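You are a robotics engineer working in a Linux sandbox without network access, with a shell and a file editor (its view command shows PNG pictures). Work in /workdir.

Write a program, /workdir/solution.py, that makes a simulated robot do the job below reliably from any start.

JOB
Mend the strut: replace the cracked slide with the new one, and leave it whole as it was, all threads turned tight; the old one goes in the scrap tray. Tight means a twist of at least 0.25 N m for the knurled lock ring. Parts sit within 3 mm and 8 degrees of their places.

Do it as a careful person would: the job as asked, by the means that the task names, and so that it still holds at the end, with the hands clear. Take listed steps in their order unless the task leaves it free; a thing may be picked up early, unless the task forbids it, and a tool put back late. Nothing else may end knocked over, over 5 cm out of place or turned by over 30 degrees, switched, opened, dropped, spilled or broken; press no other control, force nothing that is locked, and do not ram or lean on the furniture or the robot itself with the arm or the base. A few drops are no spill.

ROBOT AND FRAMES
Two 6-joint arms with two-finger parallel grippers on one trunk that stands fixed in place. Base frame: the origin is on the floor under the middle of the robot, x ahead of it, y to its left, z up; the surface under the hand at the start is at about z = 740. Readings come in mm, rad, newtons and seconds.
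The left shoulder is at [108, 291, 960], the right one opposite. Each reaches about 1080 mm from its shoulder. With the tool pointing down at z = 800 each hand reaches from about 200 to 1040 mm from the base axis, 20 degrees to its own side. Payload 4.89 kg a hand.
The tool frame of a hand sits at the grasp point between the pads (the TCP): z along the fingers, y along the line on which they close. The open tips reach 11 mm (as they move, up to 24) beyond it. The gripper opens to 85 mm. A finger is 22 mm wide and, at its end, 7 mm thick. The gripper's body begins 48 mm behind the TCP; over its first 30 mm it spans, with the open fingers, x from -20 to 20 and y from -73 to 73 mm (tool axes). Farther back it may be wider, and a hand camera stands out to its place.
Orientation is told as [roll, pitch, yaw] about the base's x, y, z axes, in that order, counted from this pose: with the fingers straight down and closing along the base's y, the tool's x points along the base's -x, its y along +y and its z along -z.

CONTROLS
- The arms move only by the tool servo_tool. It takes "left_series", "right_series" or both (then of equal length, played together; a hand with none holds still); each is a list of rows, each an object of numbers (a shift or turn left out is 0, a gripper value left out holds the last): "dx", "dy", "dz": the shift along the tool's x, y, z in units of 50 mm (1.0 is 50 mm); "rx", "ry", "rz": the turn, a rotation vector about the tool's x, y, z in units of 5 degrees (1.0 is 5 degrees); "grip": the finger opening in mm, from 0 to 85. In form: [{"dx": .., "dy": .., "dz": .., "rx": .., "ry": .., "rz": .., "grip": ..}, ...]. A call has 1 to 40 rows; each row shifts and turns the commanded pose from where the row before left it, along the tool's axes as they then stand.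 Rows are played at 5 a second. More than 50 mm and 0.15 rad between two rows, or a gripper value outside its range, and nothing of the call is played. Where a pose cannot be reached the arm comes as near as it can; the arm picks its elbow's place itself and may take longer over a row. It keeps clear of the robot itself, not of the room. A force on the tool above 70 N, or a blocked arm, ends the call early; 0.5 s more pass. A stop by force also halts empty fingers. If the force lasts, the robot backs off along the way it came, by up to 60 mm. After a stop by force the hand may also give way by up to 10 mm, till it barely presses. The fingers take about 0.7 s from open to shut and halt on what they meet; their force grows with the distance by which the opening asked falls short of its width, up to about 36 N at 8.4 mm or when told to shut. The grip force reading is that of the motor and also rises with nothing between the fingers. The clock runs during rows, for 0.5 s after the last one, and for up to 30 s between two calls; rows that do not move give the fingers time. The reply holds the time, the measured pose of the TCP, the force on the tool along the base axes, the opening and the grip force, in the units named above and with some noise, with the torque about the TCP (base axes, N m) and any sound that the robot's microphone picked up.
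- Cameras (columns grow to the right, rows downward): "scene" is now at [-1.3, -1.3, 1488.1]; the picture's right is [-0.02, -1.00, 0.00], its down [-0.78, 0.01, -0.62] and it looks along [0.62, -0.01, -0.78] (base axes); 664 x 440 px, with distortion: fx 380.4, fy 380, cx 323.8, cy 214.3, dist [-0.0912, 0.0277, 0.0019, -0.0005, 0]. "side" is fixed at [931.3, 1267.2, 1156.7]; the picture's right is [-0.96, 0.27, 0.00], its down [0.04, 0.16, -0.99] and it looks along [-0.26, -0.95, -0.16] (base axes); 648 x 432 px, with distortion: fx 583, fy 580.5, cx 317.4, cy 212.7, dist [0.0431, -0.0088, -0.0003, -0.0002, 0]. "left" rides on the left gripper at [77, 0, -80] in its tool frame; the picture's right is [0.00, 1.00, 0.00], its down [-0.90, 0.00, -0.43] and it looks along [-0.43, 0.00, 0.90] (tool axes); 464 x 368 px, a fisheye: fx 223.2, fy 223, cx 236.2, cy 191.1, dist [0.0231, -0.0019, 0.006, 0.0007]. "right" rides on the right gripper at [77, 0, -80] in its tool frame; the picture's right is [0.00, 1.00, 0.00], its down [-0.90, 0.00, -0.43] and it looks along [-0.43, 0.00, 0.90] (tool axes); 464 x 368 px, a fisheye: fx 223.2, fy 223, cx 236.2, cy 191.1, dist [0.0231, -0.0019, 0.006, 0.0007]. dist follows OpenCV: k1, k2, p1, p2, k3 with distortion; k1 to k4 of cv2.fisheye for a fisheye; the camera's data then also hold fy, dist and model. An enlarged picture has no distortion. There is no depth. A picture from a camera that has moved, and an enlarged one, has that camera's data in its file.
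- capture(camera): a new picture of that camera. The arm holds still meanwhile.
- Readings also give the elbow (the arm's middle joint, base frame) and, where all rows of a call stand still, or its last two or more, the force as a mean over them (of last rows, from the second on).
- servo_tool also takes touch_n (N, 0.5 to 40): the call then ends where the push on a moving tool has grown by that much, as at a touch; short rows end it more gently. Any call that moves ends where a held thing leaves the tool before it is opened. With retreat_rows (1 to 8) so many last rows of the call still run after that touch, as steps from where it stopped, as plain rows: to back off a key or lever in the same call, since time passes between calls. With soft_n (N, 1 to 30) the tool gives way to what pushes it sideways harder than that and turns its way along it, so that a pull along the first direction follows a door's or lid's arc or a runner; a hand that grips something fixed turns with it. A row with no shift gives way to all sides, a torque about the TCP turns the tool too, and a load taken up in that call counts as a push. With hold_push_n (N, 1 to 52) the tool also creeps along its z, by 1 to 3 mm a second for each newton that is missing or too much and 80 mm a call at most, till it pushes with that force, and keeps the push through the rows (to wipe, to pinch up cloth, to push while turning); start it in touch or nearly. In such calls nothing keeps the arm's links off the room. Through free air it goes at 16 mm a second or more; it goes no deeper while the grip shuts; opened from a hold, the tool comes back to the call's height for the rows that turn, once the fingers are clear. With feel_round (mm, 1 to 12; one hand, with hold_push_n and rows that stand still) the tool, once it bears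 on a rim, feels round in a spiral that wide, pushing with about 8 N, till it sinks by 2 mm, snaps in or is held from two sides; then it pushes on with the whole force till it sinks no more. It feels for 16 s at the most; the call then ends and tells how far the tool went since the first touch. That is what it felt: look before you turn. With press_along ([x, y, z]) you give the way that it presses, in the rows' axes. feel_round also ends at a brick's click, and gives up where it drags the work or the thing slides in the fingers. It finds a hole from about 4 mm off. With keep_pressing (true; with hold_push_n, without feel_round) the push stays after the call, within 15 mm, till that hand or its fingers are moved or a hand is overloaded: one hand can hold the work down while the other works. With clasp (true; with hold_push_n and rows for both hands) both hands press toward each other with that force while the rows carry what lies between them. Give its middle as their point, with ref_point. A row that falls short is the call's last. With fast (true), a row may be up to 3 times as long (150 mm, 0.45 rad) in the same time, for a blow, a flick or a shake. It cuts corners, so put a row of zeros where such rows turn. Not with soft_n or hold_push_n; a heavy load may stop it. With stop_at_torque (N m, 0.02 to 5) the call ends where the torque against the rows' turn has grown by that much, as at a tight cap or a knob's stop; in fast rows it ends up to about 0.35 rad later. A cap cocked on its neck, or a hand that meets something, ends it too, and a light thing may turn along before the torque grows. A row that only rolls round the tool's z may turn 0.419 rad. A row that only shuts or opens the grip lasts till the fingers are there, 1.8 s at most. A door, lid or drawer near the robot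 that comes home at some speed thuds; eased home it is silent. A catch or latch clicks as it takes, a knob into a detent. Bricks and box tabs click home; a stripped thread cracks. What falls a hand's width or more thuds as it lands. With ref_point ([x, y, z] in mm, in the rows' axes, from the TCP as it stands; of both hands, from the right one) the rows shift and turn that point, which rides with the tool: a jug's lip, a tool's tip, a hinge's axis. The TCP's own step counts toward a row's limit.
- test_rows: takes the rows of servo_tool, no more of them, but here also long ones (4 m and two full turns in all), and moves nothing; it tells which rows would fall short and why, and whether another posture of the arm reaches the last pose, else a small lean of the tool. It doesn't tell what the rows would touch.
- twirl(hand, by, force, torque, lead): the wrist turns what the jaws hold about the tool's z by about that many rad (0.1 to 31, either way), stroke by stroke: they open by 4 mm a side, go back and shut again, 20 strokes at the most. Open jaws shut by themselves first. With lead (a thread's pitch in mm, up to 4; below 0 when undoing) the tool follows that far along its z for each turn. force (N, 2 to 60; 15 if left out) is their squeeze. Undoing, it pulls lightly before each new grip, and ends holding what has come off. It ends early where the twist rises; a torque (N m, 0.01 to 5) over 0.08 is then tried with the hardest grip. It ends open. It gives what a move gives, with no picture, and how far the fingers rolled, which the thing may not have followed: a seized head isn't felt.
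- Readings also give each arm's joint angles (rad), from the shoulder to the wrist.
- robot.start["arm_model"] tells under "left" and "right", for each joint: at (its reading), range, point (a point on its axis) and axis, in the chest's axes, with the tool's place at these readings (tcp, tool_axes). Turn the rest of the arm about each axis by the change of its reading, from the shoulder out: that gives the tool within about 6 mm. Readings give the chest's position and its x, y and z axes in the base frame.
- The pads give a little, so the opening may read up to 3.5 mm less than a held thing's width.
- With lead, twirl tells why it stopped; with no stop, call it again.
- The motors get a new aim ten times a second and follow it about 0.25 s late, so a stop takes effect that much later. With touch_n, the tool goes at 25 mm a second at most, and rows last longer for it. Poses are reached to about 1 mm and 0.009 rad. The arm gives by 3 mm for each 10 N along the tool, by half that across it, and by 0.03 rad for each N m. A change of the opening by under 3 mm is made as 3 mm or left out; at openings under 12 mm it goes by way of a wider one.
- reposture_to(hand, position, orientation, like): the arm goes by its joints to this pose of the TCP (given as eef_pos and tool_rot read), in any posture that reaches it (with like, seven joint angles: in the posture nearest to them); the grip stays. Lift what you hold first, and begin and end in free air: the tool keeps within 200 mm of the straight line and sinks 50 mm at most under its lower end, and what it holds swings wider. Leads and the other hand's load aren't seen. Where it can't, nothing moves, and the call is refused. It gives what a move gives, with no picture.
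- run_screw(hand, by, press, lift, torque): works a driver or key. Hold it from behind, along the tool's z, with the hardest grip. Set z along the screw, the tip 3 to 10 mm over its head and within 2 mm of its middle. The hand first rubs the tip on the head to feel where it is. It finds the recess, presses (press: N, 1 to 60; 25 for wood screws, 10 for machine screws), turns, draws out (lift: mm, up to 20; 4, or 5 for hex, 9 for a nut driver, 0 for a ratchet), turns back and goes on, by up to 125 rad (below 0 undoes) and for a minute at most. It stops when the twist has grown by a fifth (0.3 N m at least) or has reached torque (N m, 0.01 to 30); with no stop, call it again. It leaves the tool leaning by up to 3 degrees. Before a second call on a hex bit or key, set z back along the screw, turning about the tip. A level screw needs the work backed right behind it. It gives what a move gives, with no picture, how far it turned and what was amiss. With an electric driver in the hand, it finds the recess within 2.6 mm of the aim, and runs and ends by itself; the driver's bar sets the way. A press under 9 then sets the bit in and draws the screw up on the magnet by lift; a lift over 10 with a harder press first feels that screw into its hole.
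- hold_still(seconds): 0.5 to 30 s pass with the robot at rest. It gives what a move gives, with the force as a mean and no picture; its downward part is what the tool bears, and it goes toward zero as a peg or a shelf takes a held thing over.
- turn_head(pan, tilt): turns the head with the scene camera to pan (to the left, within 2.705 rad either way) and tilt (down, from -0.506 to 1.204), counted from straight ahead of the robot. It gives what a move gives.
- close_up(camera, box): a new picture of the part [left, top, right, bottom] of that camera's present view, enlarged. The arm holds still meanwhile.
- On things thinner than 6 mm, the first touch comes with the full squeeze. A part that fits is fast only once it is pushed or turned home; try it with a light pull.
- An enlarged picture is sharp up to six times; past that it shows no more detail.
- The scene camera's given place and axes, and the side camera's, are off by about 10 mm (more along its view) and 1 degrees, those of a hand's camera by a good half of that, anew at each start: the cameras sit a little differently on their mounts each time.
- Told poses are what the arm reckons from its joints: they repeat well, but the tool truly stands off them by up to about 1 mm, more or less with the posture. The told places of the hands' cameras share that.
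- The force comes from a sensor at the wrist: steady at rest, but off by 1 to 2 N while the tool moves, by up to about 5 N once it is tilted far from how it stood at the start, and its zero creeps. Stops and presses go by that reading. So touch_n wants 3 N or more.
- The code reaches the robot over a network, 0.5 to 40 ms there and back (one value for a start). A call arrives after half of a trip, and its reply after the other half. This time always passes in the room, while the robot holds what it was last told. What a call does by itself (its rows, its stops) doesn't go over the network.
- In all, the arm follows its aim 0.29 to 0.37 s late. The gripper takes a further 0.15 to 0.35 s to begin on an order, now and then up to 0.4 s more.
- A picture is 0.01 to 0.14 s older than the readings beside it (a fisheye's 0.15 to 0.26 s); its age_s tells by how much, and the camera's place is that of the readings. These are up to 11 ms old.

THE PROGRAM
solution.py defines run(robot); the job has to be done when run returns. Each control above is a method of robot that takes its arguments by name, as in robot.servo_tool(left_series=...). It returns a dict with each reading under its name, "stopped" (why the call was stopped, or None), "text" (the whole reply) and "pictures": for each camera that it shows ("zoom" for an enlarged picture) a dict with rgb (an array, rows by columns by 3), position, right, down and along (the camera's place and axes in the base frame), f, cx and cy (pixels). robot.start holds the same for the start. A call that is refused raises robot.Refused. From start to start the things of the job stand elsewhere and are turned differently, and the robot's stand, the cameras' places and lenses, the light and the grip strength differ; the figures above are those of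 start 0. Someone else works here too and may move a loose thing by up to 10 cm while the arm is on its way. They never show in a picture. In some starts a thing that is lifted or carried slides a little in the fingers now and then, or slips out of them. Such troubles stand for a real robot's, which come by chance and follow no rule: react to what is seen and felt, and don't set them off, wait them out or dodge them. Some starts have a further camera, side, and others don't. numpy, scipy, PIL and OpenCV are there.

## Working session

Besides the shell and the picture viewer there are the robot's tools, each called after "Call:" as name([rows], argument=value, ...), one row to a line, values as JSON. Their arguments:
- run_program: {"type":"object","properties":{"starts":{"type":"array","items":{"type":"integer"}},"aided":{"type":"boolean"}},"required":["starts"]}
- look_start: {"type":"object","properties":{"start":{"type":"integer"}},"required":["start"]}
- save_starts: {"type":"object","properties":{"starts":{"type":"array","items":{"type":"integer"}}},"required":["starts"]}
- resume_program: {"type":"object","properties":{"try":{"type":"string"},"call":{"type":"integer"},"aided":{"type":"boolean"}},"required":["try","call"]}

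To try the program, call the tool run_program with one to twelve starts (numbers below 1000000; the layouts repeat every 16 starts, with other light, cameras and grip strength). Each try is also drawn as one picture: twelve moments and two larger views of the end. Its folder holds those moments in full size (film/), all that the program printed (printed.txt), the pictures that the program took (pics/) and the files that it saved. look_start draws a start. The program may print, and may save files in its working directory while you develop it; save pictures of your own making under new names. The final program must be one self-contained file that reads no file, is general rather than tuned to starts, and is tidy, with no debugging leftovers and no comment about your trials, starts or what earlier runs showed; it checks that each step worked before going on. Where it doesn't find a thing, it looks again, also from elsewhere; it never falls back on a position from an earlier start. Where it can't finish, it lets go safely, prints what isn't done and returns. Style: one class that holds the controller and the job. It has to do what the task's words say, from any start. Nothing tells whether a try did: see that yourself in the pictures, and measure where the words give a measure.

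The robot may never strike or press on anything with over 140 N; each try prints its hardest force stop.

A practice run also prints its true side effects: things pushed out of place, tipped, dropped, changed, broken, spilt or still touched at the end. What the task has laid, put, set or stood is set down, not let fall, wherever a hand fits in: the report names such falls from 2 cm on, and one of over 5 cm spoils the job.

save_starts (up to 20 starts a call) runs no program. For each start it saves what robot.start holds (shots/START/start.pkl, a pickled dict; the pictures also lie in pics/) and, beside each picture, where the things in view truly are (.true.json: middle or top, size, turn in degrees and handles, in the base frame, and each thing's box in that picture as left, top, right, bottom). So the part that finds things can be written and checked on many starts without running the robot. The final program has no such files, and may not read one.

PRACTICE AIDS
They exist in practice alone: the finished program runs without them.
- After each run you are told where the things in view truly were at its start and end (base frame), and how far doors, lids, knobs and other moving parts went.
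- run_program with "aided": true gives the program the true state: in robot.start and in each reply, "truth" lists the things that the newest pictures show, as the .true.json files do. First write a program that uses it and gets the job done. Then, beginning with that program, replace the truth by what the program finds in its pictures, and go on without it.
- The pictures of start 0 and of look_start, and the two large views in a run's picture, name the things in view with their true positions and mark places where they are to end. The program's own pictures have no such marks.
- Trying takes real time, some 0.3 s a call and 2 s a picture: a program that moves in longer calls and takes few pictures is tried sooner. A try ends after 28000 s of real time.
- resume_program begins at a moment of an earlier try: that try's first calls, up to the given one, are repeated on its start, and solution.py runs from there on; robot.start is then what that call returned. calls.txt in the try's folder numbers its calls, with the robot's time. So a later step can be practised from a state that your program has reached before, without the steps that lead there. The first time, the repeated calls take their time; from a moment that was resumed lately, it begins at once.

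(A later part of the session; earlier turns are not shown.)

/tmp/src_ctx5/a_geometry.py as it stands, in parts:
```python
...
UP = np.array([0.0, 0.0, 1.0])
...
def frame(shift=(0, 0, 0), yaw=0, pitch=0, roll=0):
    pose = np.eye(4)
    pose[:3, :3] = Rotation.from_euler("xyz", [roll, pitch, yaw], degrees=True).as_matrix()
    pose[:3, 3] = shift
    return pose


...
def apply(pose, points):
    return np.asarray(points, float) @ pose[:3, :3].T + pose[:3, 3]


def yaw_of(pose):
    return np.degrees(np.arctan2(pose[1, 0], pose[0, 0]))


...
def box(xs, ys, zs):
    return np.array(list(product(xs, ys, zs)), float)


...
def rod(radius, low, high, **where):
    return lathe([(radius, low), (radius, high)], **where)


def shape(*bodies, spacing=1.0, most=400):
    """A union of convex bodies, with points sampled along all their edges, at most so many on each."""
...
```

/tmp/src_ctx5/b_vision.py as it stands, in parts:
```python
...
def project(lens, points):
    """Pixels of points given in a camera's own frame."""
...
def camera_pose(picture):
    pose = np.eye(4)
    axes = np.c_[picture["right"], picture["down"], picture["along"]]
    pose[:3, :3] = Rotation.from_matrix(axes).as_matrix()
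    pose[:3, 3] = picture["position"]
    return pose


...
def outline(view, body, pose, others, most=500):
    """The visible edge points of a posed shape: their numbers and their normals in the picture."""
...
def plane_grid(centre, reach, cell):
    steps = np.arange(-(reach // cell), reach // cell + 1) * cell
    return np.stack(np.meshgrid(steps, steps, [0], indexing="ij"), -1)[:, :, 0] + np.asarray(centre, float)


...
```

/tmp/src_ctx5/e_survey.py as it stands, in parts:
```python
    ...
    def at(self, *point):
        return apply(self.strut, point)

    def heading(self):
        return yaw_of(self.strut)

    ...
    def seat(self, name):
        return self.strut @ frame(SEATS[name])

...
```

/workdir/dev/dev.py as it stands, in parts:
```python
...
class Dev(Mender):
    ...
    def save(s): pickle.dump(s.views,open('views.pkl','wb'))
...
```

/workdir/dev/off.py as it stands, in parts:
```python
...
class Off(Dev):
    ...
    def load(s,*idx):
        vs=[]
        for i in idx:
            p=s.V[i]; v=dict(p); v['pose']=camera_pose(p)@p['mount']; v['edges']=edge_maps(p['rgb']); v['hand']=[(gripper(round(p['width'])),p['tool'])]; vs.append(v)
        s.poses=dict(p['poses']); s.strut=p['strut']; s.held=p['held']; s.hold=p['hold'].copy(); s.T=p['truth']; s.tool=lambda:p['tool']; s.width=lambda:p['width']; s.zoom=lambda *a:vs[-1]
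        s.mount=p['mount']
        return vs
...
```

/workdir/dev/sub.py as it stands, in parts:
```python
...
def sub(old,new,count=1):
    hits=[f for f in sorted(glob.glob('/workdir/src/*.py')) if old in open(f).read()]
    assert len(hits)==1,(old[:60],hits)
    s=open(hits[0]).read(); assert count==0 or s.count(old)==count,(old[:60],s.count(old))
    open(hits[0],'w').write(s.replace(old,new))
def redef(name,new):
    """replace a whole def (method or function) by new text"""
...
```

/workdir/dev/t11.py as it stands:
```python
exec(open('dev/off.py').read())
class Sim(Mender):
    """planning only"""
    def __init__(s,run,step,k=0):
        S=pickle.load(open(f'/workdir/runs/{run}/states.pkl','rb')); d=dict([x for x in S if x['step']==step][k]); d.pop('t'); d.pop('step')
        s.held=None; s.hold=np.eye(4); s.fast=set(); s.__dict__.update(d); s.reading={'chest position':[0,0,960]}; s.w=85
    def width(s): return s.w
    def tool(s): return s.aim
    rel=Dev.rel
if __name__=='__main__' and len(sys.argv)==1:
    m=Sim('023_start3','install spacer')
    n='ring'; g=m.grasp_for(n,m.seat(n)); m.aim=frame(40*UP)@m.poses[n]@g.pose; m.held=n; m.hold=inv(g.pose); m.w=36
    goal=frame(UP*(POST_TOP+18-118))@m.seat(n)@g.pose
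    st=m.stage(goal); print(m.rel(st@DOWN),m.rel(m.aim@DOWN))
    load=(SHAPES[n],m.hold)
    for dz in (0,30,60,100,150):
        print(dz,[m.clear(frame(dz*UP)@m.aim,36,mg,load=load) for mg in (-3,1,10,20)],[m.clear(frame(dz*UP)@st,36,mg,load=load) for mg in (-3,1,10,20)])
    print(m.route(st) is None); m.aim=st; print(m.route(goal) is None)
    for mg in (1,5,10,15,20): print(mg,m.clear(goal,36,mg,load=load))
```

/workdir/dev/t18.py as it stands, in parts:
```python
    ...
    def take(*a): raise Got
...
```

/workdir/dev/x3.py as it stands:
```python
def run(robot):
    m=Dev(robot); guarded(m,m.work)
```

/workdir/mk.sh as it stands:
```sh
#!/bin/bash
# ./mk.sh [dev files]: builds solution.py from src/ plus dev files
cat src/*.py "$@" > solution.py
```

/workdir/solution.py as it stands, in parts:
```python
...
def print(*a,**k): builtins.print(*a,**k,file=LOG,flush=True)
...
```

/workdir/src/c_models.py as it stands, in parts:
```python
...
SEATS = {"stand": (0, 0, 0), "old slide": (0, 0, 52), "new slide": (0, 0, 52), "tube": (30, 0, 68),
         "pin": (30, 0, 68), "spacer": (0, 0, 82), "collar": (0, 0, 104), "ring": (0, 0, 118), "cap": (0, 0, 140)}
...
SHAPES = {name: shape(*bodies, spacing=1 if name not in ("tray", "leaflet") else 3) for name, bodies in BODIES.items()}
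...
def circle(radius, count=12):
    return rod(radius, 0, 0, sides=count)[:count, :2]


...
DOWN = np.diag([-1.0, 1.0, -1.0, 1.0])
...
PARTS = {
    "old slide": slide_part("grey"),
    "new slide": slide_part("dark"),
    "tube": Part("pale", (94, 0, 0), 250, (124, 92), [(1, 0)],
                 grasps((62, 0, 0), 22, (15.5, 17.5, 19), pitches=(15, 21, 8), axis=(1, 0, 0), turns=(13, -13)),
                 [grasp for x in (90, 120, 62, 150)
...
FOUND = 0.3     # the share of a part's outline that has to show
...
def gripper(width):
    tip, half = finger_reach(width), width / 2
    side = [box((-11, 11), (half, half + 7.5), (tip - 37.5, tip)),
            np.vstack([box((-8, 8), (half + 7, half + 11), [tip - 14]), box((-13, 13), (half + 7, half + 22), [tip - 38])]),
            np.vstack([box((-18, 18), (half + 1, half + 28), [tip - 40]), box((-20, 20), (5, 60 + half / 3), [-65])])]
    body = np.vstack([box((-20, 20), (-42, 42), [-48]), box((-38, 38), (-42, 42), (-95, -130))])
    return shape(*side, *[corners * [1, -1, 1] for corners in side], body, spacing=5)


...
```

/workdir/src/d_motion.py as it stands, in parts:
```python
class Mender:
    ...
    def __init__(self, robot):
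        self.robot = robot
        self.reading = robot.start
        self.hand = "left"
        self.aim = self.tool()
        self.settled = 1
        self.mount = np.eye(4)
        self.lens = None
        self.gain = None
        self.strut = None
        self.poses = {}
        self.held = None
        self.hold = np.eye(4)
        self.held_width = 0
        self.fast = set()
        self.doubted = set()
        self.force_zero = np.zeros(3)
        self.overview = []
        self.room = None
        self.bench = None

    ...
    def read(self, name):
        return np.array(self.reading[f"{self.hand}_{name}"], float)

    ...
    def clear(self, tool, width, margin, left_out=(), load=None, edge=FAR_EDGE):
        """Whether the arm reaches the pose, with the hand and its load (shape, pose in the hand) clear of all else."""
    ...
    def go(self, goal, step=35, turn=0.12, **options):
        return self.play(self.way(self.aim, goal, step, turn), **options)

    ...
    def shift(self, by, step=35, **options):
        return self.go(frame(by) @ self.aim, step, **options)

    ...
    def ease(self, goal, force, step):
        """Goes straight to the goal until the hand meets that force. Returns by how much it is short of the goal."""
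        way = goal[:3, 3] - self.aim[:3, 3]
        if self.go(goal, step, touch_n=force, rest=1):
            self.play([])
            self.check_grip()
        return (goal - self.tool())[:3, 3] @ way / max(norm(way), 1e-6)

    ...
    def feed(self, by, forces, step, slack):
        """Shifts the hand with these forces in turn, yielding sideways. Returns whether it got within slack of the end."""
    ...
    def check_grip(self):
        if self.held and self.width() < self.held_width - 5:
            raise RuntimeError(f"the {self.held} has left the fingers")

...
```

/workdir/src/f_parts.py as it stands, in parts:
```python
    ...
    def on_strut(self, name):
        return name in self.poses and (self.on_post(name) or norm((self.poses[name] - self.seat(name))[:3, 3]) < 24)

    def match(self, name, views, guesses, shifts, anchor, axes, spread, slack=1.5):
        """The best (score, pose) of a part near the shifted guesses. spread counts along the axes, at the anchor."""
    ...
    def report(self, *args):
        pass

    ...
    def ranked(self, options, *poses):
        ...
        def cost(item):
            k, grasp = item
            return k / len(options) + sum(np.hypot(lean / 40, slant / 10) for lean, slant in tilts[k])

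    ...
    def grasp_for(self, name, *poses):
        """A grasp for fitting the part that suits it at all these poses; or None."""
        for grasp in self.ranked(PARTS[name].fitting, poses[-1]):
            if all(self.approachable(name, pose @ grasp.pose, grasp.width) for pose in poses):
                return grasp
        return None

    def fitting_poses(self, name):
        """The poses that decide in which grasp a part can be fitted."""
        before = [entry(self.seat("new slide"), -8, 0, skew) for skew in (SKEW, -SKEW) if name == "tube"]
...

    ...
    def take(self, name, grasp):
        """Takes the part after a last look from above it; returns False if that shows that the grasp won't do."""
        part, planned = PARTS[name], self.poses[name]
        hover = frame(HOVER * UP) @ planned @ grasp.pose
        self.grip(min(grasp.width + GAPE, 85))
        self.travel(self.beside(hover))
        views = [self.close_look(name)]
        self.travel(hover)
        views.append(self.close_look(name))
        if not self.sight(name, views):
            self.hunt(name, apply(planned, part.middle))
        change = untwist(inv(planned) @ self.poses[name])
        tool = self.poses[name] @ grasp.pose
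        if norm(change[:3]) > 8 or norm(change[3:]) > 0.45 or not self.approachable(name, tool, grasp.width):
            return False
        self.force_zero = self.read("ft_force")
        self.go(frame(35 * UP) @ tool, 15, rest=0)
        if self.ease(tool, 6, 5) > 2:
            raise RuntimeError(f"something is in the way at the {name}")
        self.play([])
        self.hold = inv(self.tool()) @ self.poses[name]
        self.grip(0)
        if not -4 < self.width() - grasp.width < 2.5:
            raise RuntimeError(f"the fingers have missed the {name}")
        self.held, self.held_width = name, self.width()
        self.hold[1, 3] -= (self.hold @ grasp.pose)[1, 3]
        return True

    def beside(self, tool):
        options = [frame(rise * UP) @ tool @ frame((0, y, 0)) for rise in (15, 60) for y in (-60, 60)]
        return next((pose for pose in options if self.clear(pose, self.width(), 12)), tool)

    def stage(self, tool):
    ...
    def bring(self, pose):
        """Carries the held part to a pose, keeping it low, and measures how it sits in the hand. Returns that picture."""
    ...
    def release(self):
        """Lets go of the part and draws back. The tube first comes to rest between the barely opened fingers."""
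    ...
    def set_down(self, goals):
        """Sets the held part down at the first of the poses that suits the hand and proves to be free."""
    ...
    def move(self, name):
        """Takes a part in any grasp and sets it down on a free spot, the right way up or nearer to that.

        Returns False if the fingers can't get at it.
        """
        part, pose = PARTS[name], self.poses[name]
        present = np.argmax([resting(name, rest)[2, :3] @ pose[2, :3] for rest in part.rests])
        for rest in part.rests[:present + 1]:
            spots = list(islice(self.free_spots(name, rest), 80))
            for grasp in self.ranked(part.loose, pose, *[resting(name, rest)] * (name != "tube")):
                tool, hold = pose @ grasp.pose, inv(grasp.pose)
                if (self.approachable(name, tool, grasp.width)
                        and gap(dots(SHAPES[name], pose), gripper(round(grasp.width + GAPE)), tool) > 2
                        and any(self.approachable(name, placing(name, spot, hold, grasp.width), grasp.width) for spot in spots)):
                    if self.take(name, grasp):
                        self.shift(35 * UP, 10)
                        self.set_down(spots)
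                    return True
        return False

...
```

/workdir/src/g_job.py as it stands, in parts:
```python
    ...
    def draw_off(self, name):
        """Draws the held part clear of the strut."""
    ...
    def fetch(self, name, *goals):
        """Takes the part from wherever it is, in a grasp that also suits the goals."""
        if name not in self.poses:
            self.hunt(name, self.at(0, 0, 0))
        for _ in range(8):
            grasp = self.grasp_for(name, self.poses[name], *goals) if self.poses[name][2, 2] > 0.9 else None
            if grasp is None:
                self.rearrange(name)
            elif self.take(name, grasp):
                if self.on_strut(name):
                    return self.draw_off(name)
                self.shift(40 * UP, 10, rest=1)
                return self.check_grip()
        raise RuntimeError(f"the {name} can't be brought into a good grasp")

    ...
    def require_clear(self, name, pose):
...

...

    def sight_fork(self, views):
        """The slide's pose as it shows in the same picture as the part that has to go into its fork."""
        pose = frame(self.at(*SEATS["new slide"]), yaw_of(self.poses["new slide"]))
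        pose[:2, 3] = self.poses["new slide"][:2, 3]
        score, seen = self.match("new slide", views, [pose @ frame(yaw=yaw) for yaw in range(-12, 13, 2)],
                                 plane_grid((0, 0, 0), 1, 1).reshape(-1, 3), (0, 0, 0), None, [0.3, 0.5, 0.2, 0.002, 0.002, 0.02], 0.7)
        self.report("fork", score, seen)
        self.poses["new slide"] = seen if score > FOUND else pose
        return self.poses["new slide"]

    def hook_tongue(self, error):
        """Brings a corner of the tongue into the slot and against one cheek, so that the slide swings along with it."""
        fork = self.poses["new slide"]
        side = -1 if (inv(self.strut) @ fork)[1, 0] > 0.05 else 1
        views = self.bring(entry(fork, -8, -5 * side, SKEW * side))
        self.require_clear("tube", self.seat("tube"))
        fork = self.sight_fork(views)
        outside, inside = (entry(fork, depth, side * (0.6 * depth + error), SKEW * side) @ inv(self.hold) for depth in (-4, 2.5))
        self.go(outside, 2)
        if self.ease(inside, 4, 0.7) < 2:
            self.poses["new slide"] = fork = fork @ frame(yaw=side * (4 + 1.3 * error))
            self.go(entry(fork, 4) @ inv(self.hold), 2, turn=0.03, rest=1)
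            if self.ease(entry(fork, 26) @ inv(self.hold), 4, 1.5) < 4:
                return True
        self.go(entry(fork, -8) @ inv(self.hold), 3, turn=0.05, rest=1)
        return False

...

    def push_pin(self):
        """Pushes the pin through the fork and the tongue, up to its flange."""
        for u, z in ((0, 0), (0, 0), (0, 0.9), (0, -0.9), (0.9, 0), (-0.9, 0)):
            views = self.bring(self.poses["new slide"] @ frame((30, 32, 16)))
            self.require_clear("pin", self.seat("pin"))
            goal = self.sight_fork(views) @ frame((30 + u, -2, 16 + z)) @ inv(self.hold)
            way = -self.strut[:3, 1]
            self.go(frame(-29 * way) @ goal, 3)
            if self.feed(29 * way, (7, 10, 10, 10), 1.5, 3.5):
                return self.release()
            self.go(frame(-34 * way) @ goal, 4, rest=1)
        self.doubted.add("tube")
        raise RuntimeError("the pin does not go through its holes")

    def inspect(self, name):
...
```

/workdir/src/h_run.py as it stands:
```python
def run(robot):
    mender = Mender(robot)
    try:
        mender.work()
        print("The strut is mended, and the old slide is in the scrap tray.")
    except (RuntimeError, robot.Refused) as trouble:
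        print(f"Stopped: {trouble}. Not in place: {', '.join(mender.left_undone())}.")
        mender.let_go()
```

```bash
cd /workdir && cat > /tmp/probe.py <<'EOF'
import numpy as np
def run(robot):
    def show(r,tag):
        print(tag,r['left_eef_pos'],r['left_ft_force'],r['left_ft_torque'],r['left_gripper_width'],r['stopped'])
    show(robot.start,'start')
    r=robot.hold_still(seconds=1); show(r,'still')
    r=robot.servo_tool(left_series=[{}]*10,hold_push_n=15); show(r,'push')
    r=robot.hold_still(seconds=1); show(r,'still')
    robot.capture(camera='left'); robot.capture(camera='scene')
    try: robot.capture(camera='side')
    except Exception as e: print(e)
EOF
cp solution.py /tmp/solution_prev.py; cp /tmp/probe.py solution.py
```

```text
(no output)
```

Call:
resume_program(try="037_start14", call=340, aided=true)

```text
start 14: the program ran to its end; ended at 618 s after 6 calls; force stops 0; side effects: leg collar is still touched; picture: runs/038_start14/film.png
truly, at the start (base frame, mm): new slide middle [993.0, 499.0, 755.0], turned 26.0 degrees; brace tube middle [777.0, 289.0, 808.0], turned -135.0 degrees; brace pin middle [703.0, 230.0, 808.0], turned -135.0 degrees; spacer sleeve middle [689.0, 202.0, 833.0], turned -135.0 degrees; strap collar middle [682.0, 194.0, 851.0], turned -135.0 degrees; knurled lock ring middle [689.0, 202.0, 866.0], turned -135.0 degrees; eye cap middle [689.0, 202.0, 907.0], turned -135.0 degrees; cracked slide middle [699.0, 211.0, 807.0], turned -135.0 degrees; scrap tray top [492.0, 32.0, 744.0], turned -148.0 degrees; scrap tray middle [492.0, 32.0, 755.0], turned -148.0 degrees; set screw box middle [679.0, -198.0, 762.0], turned -138.0 degrees
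truly, at the end (base frame, mm): new slide middle [699.0, 211.0, 807.0], turned -135.0 degrees; brace tube middle [777.0, 289.0, 808.0], turned -135.0 degrees; brace pin middle [703.0, 230.0, 808.0], turned -132.0 degrees; spacer sleeve middle [690.0, 202.0, 833.0], turned -132.0 degrees; strap collar middle [682.0, 194.0, 851.0], turned -134.0 degrees; knurled lock ring middle [629.0, 141.0, 748.0], turned 11.0 degrees; eye cap middle [534.0, 271.0, 767.0], turned -134.0 degrees; cracked slide middle [491.0, 31.0, 759.0], turned -135.0 degrees; scrap tray top [492.0, 32.0, 744.0], turned -148.0 degrees; scrap tray middle [492.0, 32.0, 755.0], turned -148.0 degrees; strut leaflet middle [909.0, 185.0, 873.0], turned -136.0 degrees; set screw box middle [679.0, -198.0, 762.0], turned -138.0 degrees
start [629.8, 139.6, 772.6] [-1.4, 0.1, 1.0] [0.0, -0.19, -0.01] 52.9 None
still [629.8, 139.6, 772.6] [-0.9, 0.0, 1.1] [0.03, -0.13, -0.01] 52.9 None
push [631.9, 140.2, 770.7] [-0.7, 2.9, 14.7] [0.2, -0.54, 0.12] 52.4 None
still [631.9, 140.1, 770.6] [-0.6, 2.9, 14.5] [0.2, -0.53, 0.13] 52.4 None
```

```bash
cd /workdir && ls runs/038_start14/pics runs/038_start14; cat mont.py | head -20
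```

```text
runs/038_start14:
calls.txt
film
film.png
pics
printed.txt
solution.py

runs/038_start14/pics:
388_left.json
388_left.png
389_scene.json
389_scene.png
390_side.json
390_side.png
import sys
from PIL import Image
out=sys.argv[1]; cols=int(sys.argv[2]); scale=float(sys.argv[3]); fs=sys.argv[4:]
ims=[Image.open(f).convert('RGB') for f in fs]
ims=[im.resize((int(im.width*scale),int(im.height*scale)),Image.LANCZOS) for im in ims]
w=max(i.width for i in ims); h=max(i.height for i in ims)
W=Image.new('RGB',(w*cols,h*((len(ims)+cols-1)//cols)))
for k,im in enumerate(ims): W.paste(im,((k%cols)*w,(k//cols)*h))
W.save(out)
```

View /workdir/runs/038_start14/film.png

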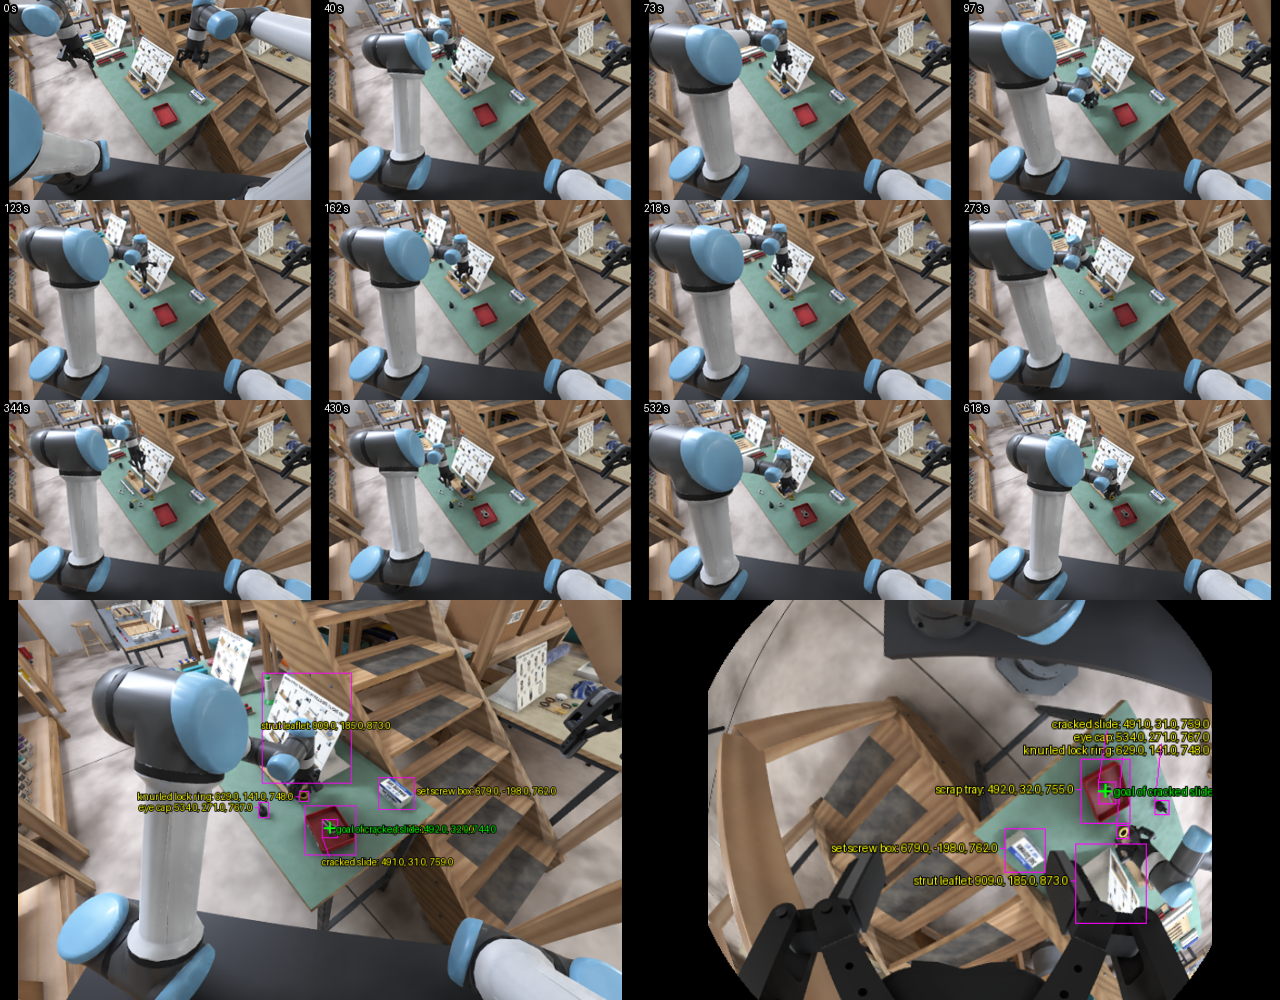

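```bash
cd /workdir && python3 - <<'EOF'
from PIL import Image
import json,numpy as np
d=json.load(open('runs/038_start14/pics/390_side.json'))
p=np.array([629,141,830.])-np.array(d['position'])
x=np.array([p@d['right'],p@d['down'],p@d['along']]); c=(d['cx']+d['f']*x[0]/x[2],d['cy']+d['f']*x[1]/x[2]); print(c,d['position'],d['along'])
im=Image.open('runs/038_start14/pics/390_side.png')
im.crop((int(c[0]-70),int(c[1]-70),int(c[0]+70),int(c[1]+60))).resize((840,780),Image.LANCZOS).save('/tmp/a.png')
EOF
```

```text
(np.float64(350.60647383993563), np.float64(219.16136577914426)) [780.9, 1146.7, 1327.3] [-0.0729, -0.9003, -0.4292]
```

View /tmp/a.png

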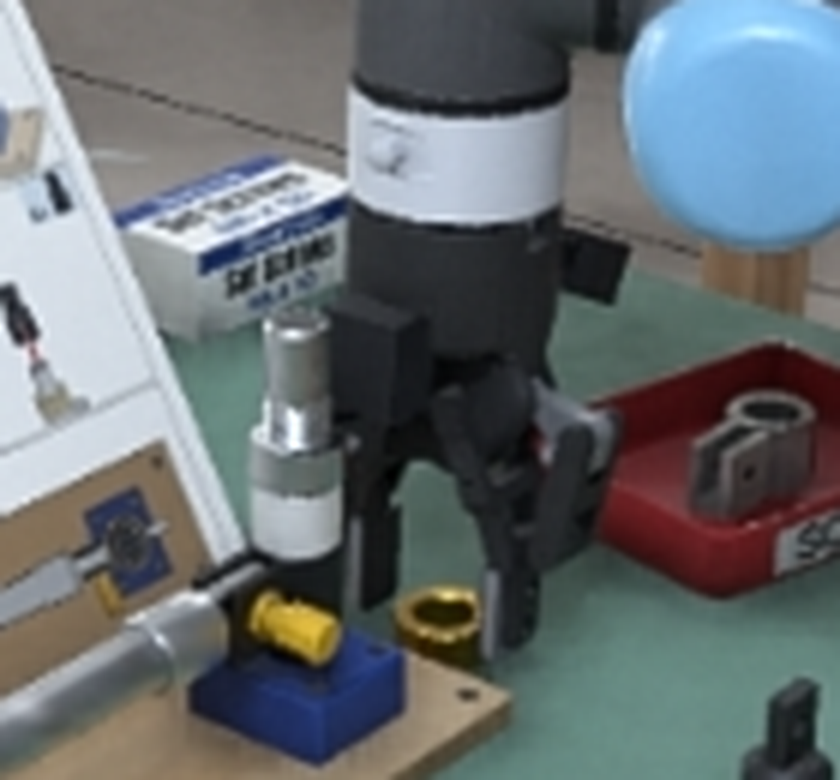

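```bash
cd /workdir && cat > dev/t19.py <<'EOF'
exec(open('dev/t11.py').read())
m=Sim('037_start14','install ring')
d=json.load(open('runs/038_start14/pics/390_side.json')); from PIL import Image
d['rgb']=np.array(Image.open('runs/038_start14/pics/390_side.png').convert('RGB')); d['pose']=camera_pose(d); d['hand']=[]
tool=frame((631.9,140.1,770.6),m.heading())@DOWN
sc=8; im=cv2.resize(d['rgb'],None,fx=sc,fy=sc,interpolation=cv2.INTER_CUBIC)
im=(255*(im/255.)**0.55).astype(np.uint8)
off=np.array([float(sys.argv[1]),float(sys.argv[2])])
def draw(body,pose,col):
    i,_=outline(d,body,pose,[],3000)
    for p in (project(d,apply(inv(d['pose'])@pose,body.points[i]))+0.5+off)*sc: cv2.circle(im,tuple(p.round().astype(int)),1,col,-1)
draw(SHAPES['stand'],m.strut,(255,0,0)); draw(SHAPES['collar'],m.seat('collar'),(255,0,0))
x0,y,z0,z1=map(float,sys.argv[3:7])
draw(shape(box((x0,-30),(-y,y),(z0,z1))),tool,(0,255,0)); draw(shape(rod(37.5,-140,-102)),tool,(0,255,255)); draw(shape(box((70,96),(-16,16),(-109,-83))),tool,(255,255,0))
Image.fromarray(im[155*sc:270*sc,300*sc:400*sc]).save('/tmp/a.png')
EOF
python3 dev/t19.py -6 -3 -57 15 -85 -125
```

```text
(no output)
```

View /tmp/a.png

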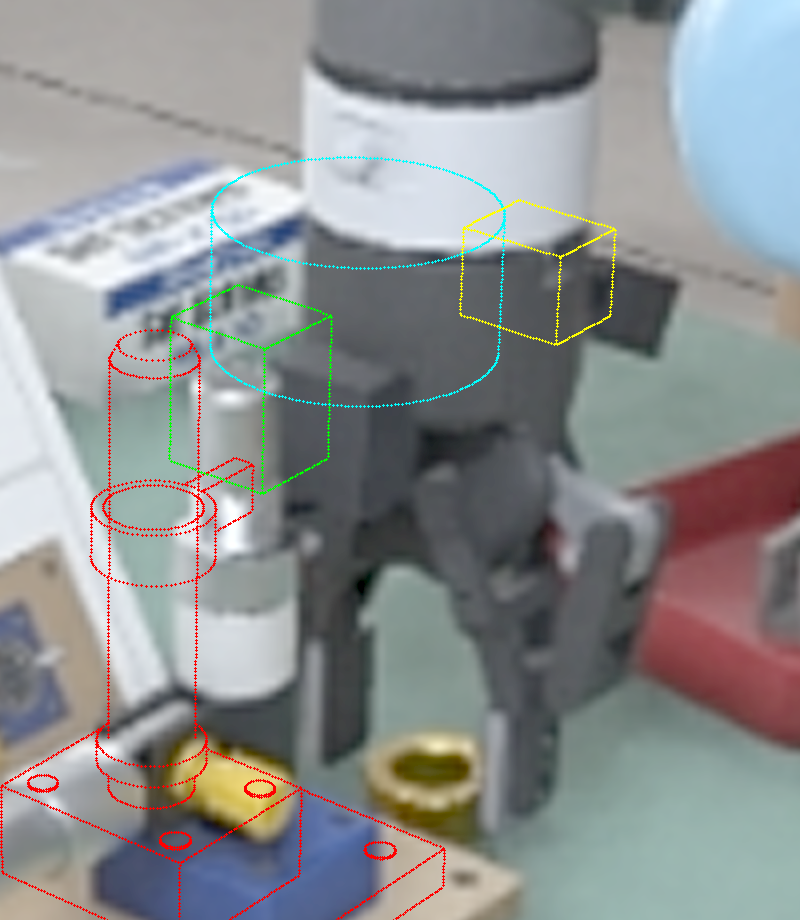

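```bash
cd /workdir && cat dev/sub.py && cat > /tmp/e.py <<'EOF'
exec(open('dev/sub.py').read())
sub("""    return shape(*side, *[corners * [1, -1, 1] for corners in side], body, spacing=5)""",
"""    housing = box((-57, -30), (-16, 16), (-84, -122))
    return shape(*side, *[corners * [1, -1, 1] for corners in side], body, housing, spacing=5)""")
sub("""        self.doubted = set()
""","""        self.doubted = set()
        self.blocked = []
""")
sub("""            return k / len(options) + sum(np.hypot(lean / 40, slant / 10) for lean, slant in tilts[k])""",
"""            return (k / len(options) + sum(np.hypot(lean / 40, slant / 10) for lean, slant in tilts[k])
                    + sum(grasp is other for other in self.blocked))""")
sub("""        if self.ease(tool, 6, 5) > 2:
            raise""","""        if self.ease(tool, 6, 5) > 2:
            self.blocked.append(grasp)
            raise""")
sub("""        \"\"\"Takes the part after a last look from above it; returns False if that shows that the grasp won't do.\"\"\"""",
"""        \"\"\"Takes the part and lifts it clear. Returns False if a last look shows that the grasp won't do.\"\"\"""")
sub("""        self.hold[1, 3] -= (self.hold @ grasp.pose)[1, 3]
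        return True""","""        self.hold[1, 3] -= (self.hold @ grasp.pose)[1, 3]
        if self.on_strut(name):
            self.draw_off(name)
        else:
            self.shift(40 * UP, 10, rest=1)
        self.check_grip()
        return True""")
sub("""                        self.shift(35 * UP, 10)
                        self.set_down(spots)""","""                        self.set_down(spots)""")
sub("""            elif self.take(name, grasp):
                if self.on_strut(name):
                    return self.draw_off(name)
                self.shift(40 * UP, 10, rest=1)
                return self.check_grip()
""","""            elif self.take(name, grasp):
                return
""")
redef("sight_fork",'''    def sight_fork(self, views, play):
        """The slide's pose as it shows in the same picture as the part that has to go into its fork."""
        pose = frame(self.at(*SEATS["new slide"]), yaw_of(self.poses["new slide"]) if play else self.heading())
        pose[:2, 3] = self.poses["new slide"][:2, 3]
        guesses = [pose @ frame(yaw=yaw) for yaw in range(-play, play + 1, 2)]
        score, seen = self.match("new slide", views, guesses, plane_grid((0, 0, 0), 1, 1).reshape(-1, 3), (0, 0, 0), None,
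                                 [0.3, 0.5, 0.2, 0.002, 0.002, 0.02 if play else 0.002], 0.7)
        self.report("fork", score, seen)
        self.poses["new slide"] = seen if score > FOUND else pose
        return self.poses["new slide"]
''')
sub("fork = self.sight_fork(views)\n","fork = self.sight_fork(views, 12)\n")
redef("push_pin",'''    def push_pin(self):
        """Pushes the pin through the fork and the tongue, up to its flange."""
        for u, z, yaw in ((0, 0, 0), (0, 0, 0), (0, 0.9, -1.5), (0, -0.9, 1.5), (0.9, 0, -1.5), (-0.9, 0, 1.5)):
            views = self.bring(self.seat("pin") @ frame((0, 32, 0)))
            self.require_clear("pin", self.seat("pin"))
            hole = self.sight_fork(views, 0) @ frame((30 + u, 0, 16 + z), yaw)
            goal, way = hole @ frame((0, -2.5, 0)) @ inv(self.hold), -hole[:3, 1]
            self.go(frame(-29 * way) @ goal, 3)
            if self.feed(29 * way, (7, 10, 10, 10), 1.5, 3.5):
                return self.release()
            self.go(frame(-34 * way) @ goal, 4, rest=1)
        self.doubted.add("tube")
        raise RuntimeError("the pin does not go through its holes")
''')
sub("    except (RuntimeError, robot.Refused) as trouble:\n        print(f\"Stopped","    except Exception as trouble:\n        print(f\"Stopped")
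EOF
python3 /tmp/e.py; cat dev/t18.py
```

```text
import glob
def sub(old,new,count=1):
    hits=[f for f in sorted(glob.glob('/workdir/src/*.py')) if old in open(f).read()]
    assert len(hits)==1,(old[:60],hits)
    s=open(hits[0]).read(); assert count==0 or s.count(old)==count,(old[:60],s.count(old))
    open(hits[0],'w').write(s.replace(old,new))
def redef(name,new):
    """replace a whole def (method or function) by new text"""
    import re
    for f in sorted(glob.glob('/workdir/src/*.py')):
        L=open(f).read().split('\n')
        for i,l in enumerate(L):
            m=re.match(r'( *)def '+name+r'\(',l)
            if m and len(m[1])==len(new.lstrip('\n'))-len(new.lstrip()) or (m and not new.strip()):
                j=i+1
                while j<len(L) and (not L[j].strip() or len(L[j])-len(L[j].lstrip())>len(m[1])): j+=1
                k=j
                while not L[k-1].strip(): k-=1
                L[i:(k if new.strip() else j)]=new.strip('\n').split('\n') if new.strip() else []
                open(f,'w').write('\n'.join(L)); return
    raise KeyError(name)
import sys; sys.argv.append('x')
exec(open('/workdir/dev/t11.py').read())
from multiprocessing import Pool
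RUNS=['037_start0','029_start1','037_start2','037_start3','029_start4','026_start5','026_start6','029_start7','029_start8','037_start9','029_start10','037_start11','037_start12','037_start13','037_start14']
def job(run):
    m=Sim(run,'install new slide'); n='new slide'; P0=m.poses[n]; rng=np.random.default_rng(1); res=[]
    class Got(Exception): pass
    def take(*a): raise Got
    m.take=take
    for k in range(14):
        while True:
            a=rng.uniform(0,6.28); P=frame(rng.uniform(40,100)*(k>0)*np.array([np.cos(a),np.sin(a),0]))@P0@frame(yaw=rng.uniform(-20,20)*(k>0))
            q=apply(inv(m.strut)@P,(13,0,0))
            if min(gap(dots(SHAPES[n],frame(2*UP)@P),*t) for t in m.things(n))>8 and q[0]<505 and q[1]<195 or k==0: break
        m.poses[n]=P
        try: m.fetch(n,*m.fitting_poses(n))
        except Got: continue
        except RuntimeError: res.append((q[:2].round().tolist(),round(ypr(inv(m.strut)@P)[0]),round(norm((m.middle(n)-m.shoulder())[:2]))))
    return run,res
if __name__=='__main__':
    for r in Pool(4).imap(job,RUNS): print(r)
```

```bash
cd /workdir && cat > dev/t20.py <<'EOF'
import sys; sys.argv.append('x')
exec(open('/workdir/dev/t11.py').read())
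from multiprocessing import Pool
RUNS=['037_start0','029_start1','037_start2','037_start3','029_start4','026_start5','029_start7','029_start8','037_start9','037_start11','037_start12','037_start13','037_start14']
def job(run):
    out=[]
    for S in pickle.load(open(f'/workdir/runs/{run}/states.pkl','rb')):
        m=Sim(run,S['step']); m.blocked=[]; act,n=S['step'].split(' ',1)
        if n not in m.poses: continue
        g=m.grasp_for(n,m.poses[n],*(m.fitting_poses(n) if act=='install' else []))
        k=[i for i,x in enumerate(PARTS[n].fitting) if x is g]
        if k!=[0] and (S['step'],k) not in out: out.append((S['step'],k))
    return run,out
if __name__=='__main__':
    for r in Pool(4).imap(job,RUNS): print(r)
EOF
sed -i 's/s.fast=set(); s.__dict__/s.fast=set(); s.blocked=[]; s.doubted=set(); s.__dict__/' dev/t11.py; nproc; time python3 dev/t20.py
```

```text
2
('037_start0', [('install new slide', [])])
('029_start1', [('install tube', [2])])
('037_start2', [('install new slide', [])])
('037_start3', [('install new slide', [])])
('029_start4', [('install new slide', []), ('install tube', [1])])
('026_start5', [('install new slide', []), ('install tube', [5])])
('029_start7', [('install new slide', []), ('install tube', [16])])
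('029_start8', [])
('037_start9', [])
('037_start11', [('install new slide', [])])
('037_start12', [])
('037_start13', [('install new slide', [])])
('037_start14', [('install tube', [4]), ('install ring', [10])])
real	0m4.607s
user	0m6.670s
sys	0m0.764s
```

```bash
cd /workdir && sed -e "s/^from multi/_g=gripper\nfrom functools import lru_cache\n@lru_cache\ndef gripper(w):\n    return shape(*[s.corners for s in _g(w).solids[:-1]],spacing=5)\nfrom multi/" dev/t20.py > /tmp/t20b.py && python3 /tmp/t20b.py; ./mk.sh dev/dev.py dev/x3.py
```

```text
('037_start0', [('install new slide', [])])
('029_start1', [('install tube', [2])])
('037_start2', [('install new slide', [])])
('037_start3', [('install new slide', [])])
('029_start4', [('install new slide', []), ('install tube', [1])])
('026_start5', [('install new slide', []), ('install tube', [5])])
('029_start7', [('install new slide', []), ('install tube', [16])])
('029_start8', [])
('037_start9', [])
('037_start11', [('install new slide', [])])
('037_start12', [])
('037_start13', [('install new slide', [])])
('037_start14', [('install tube', [4])])
```

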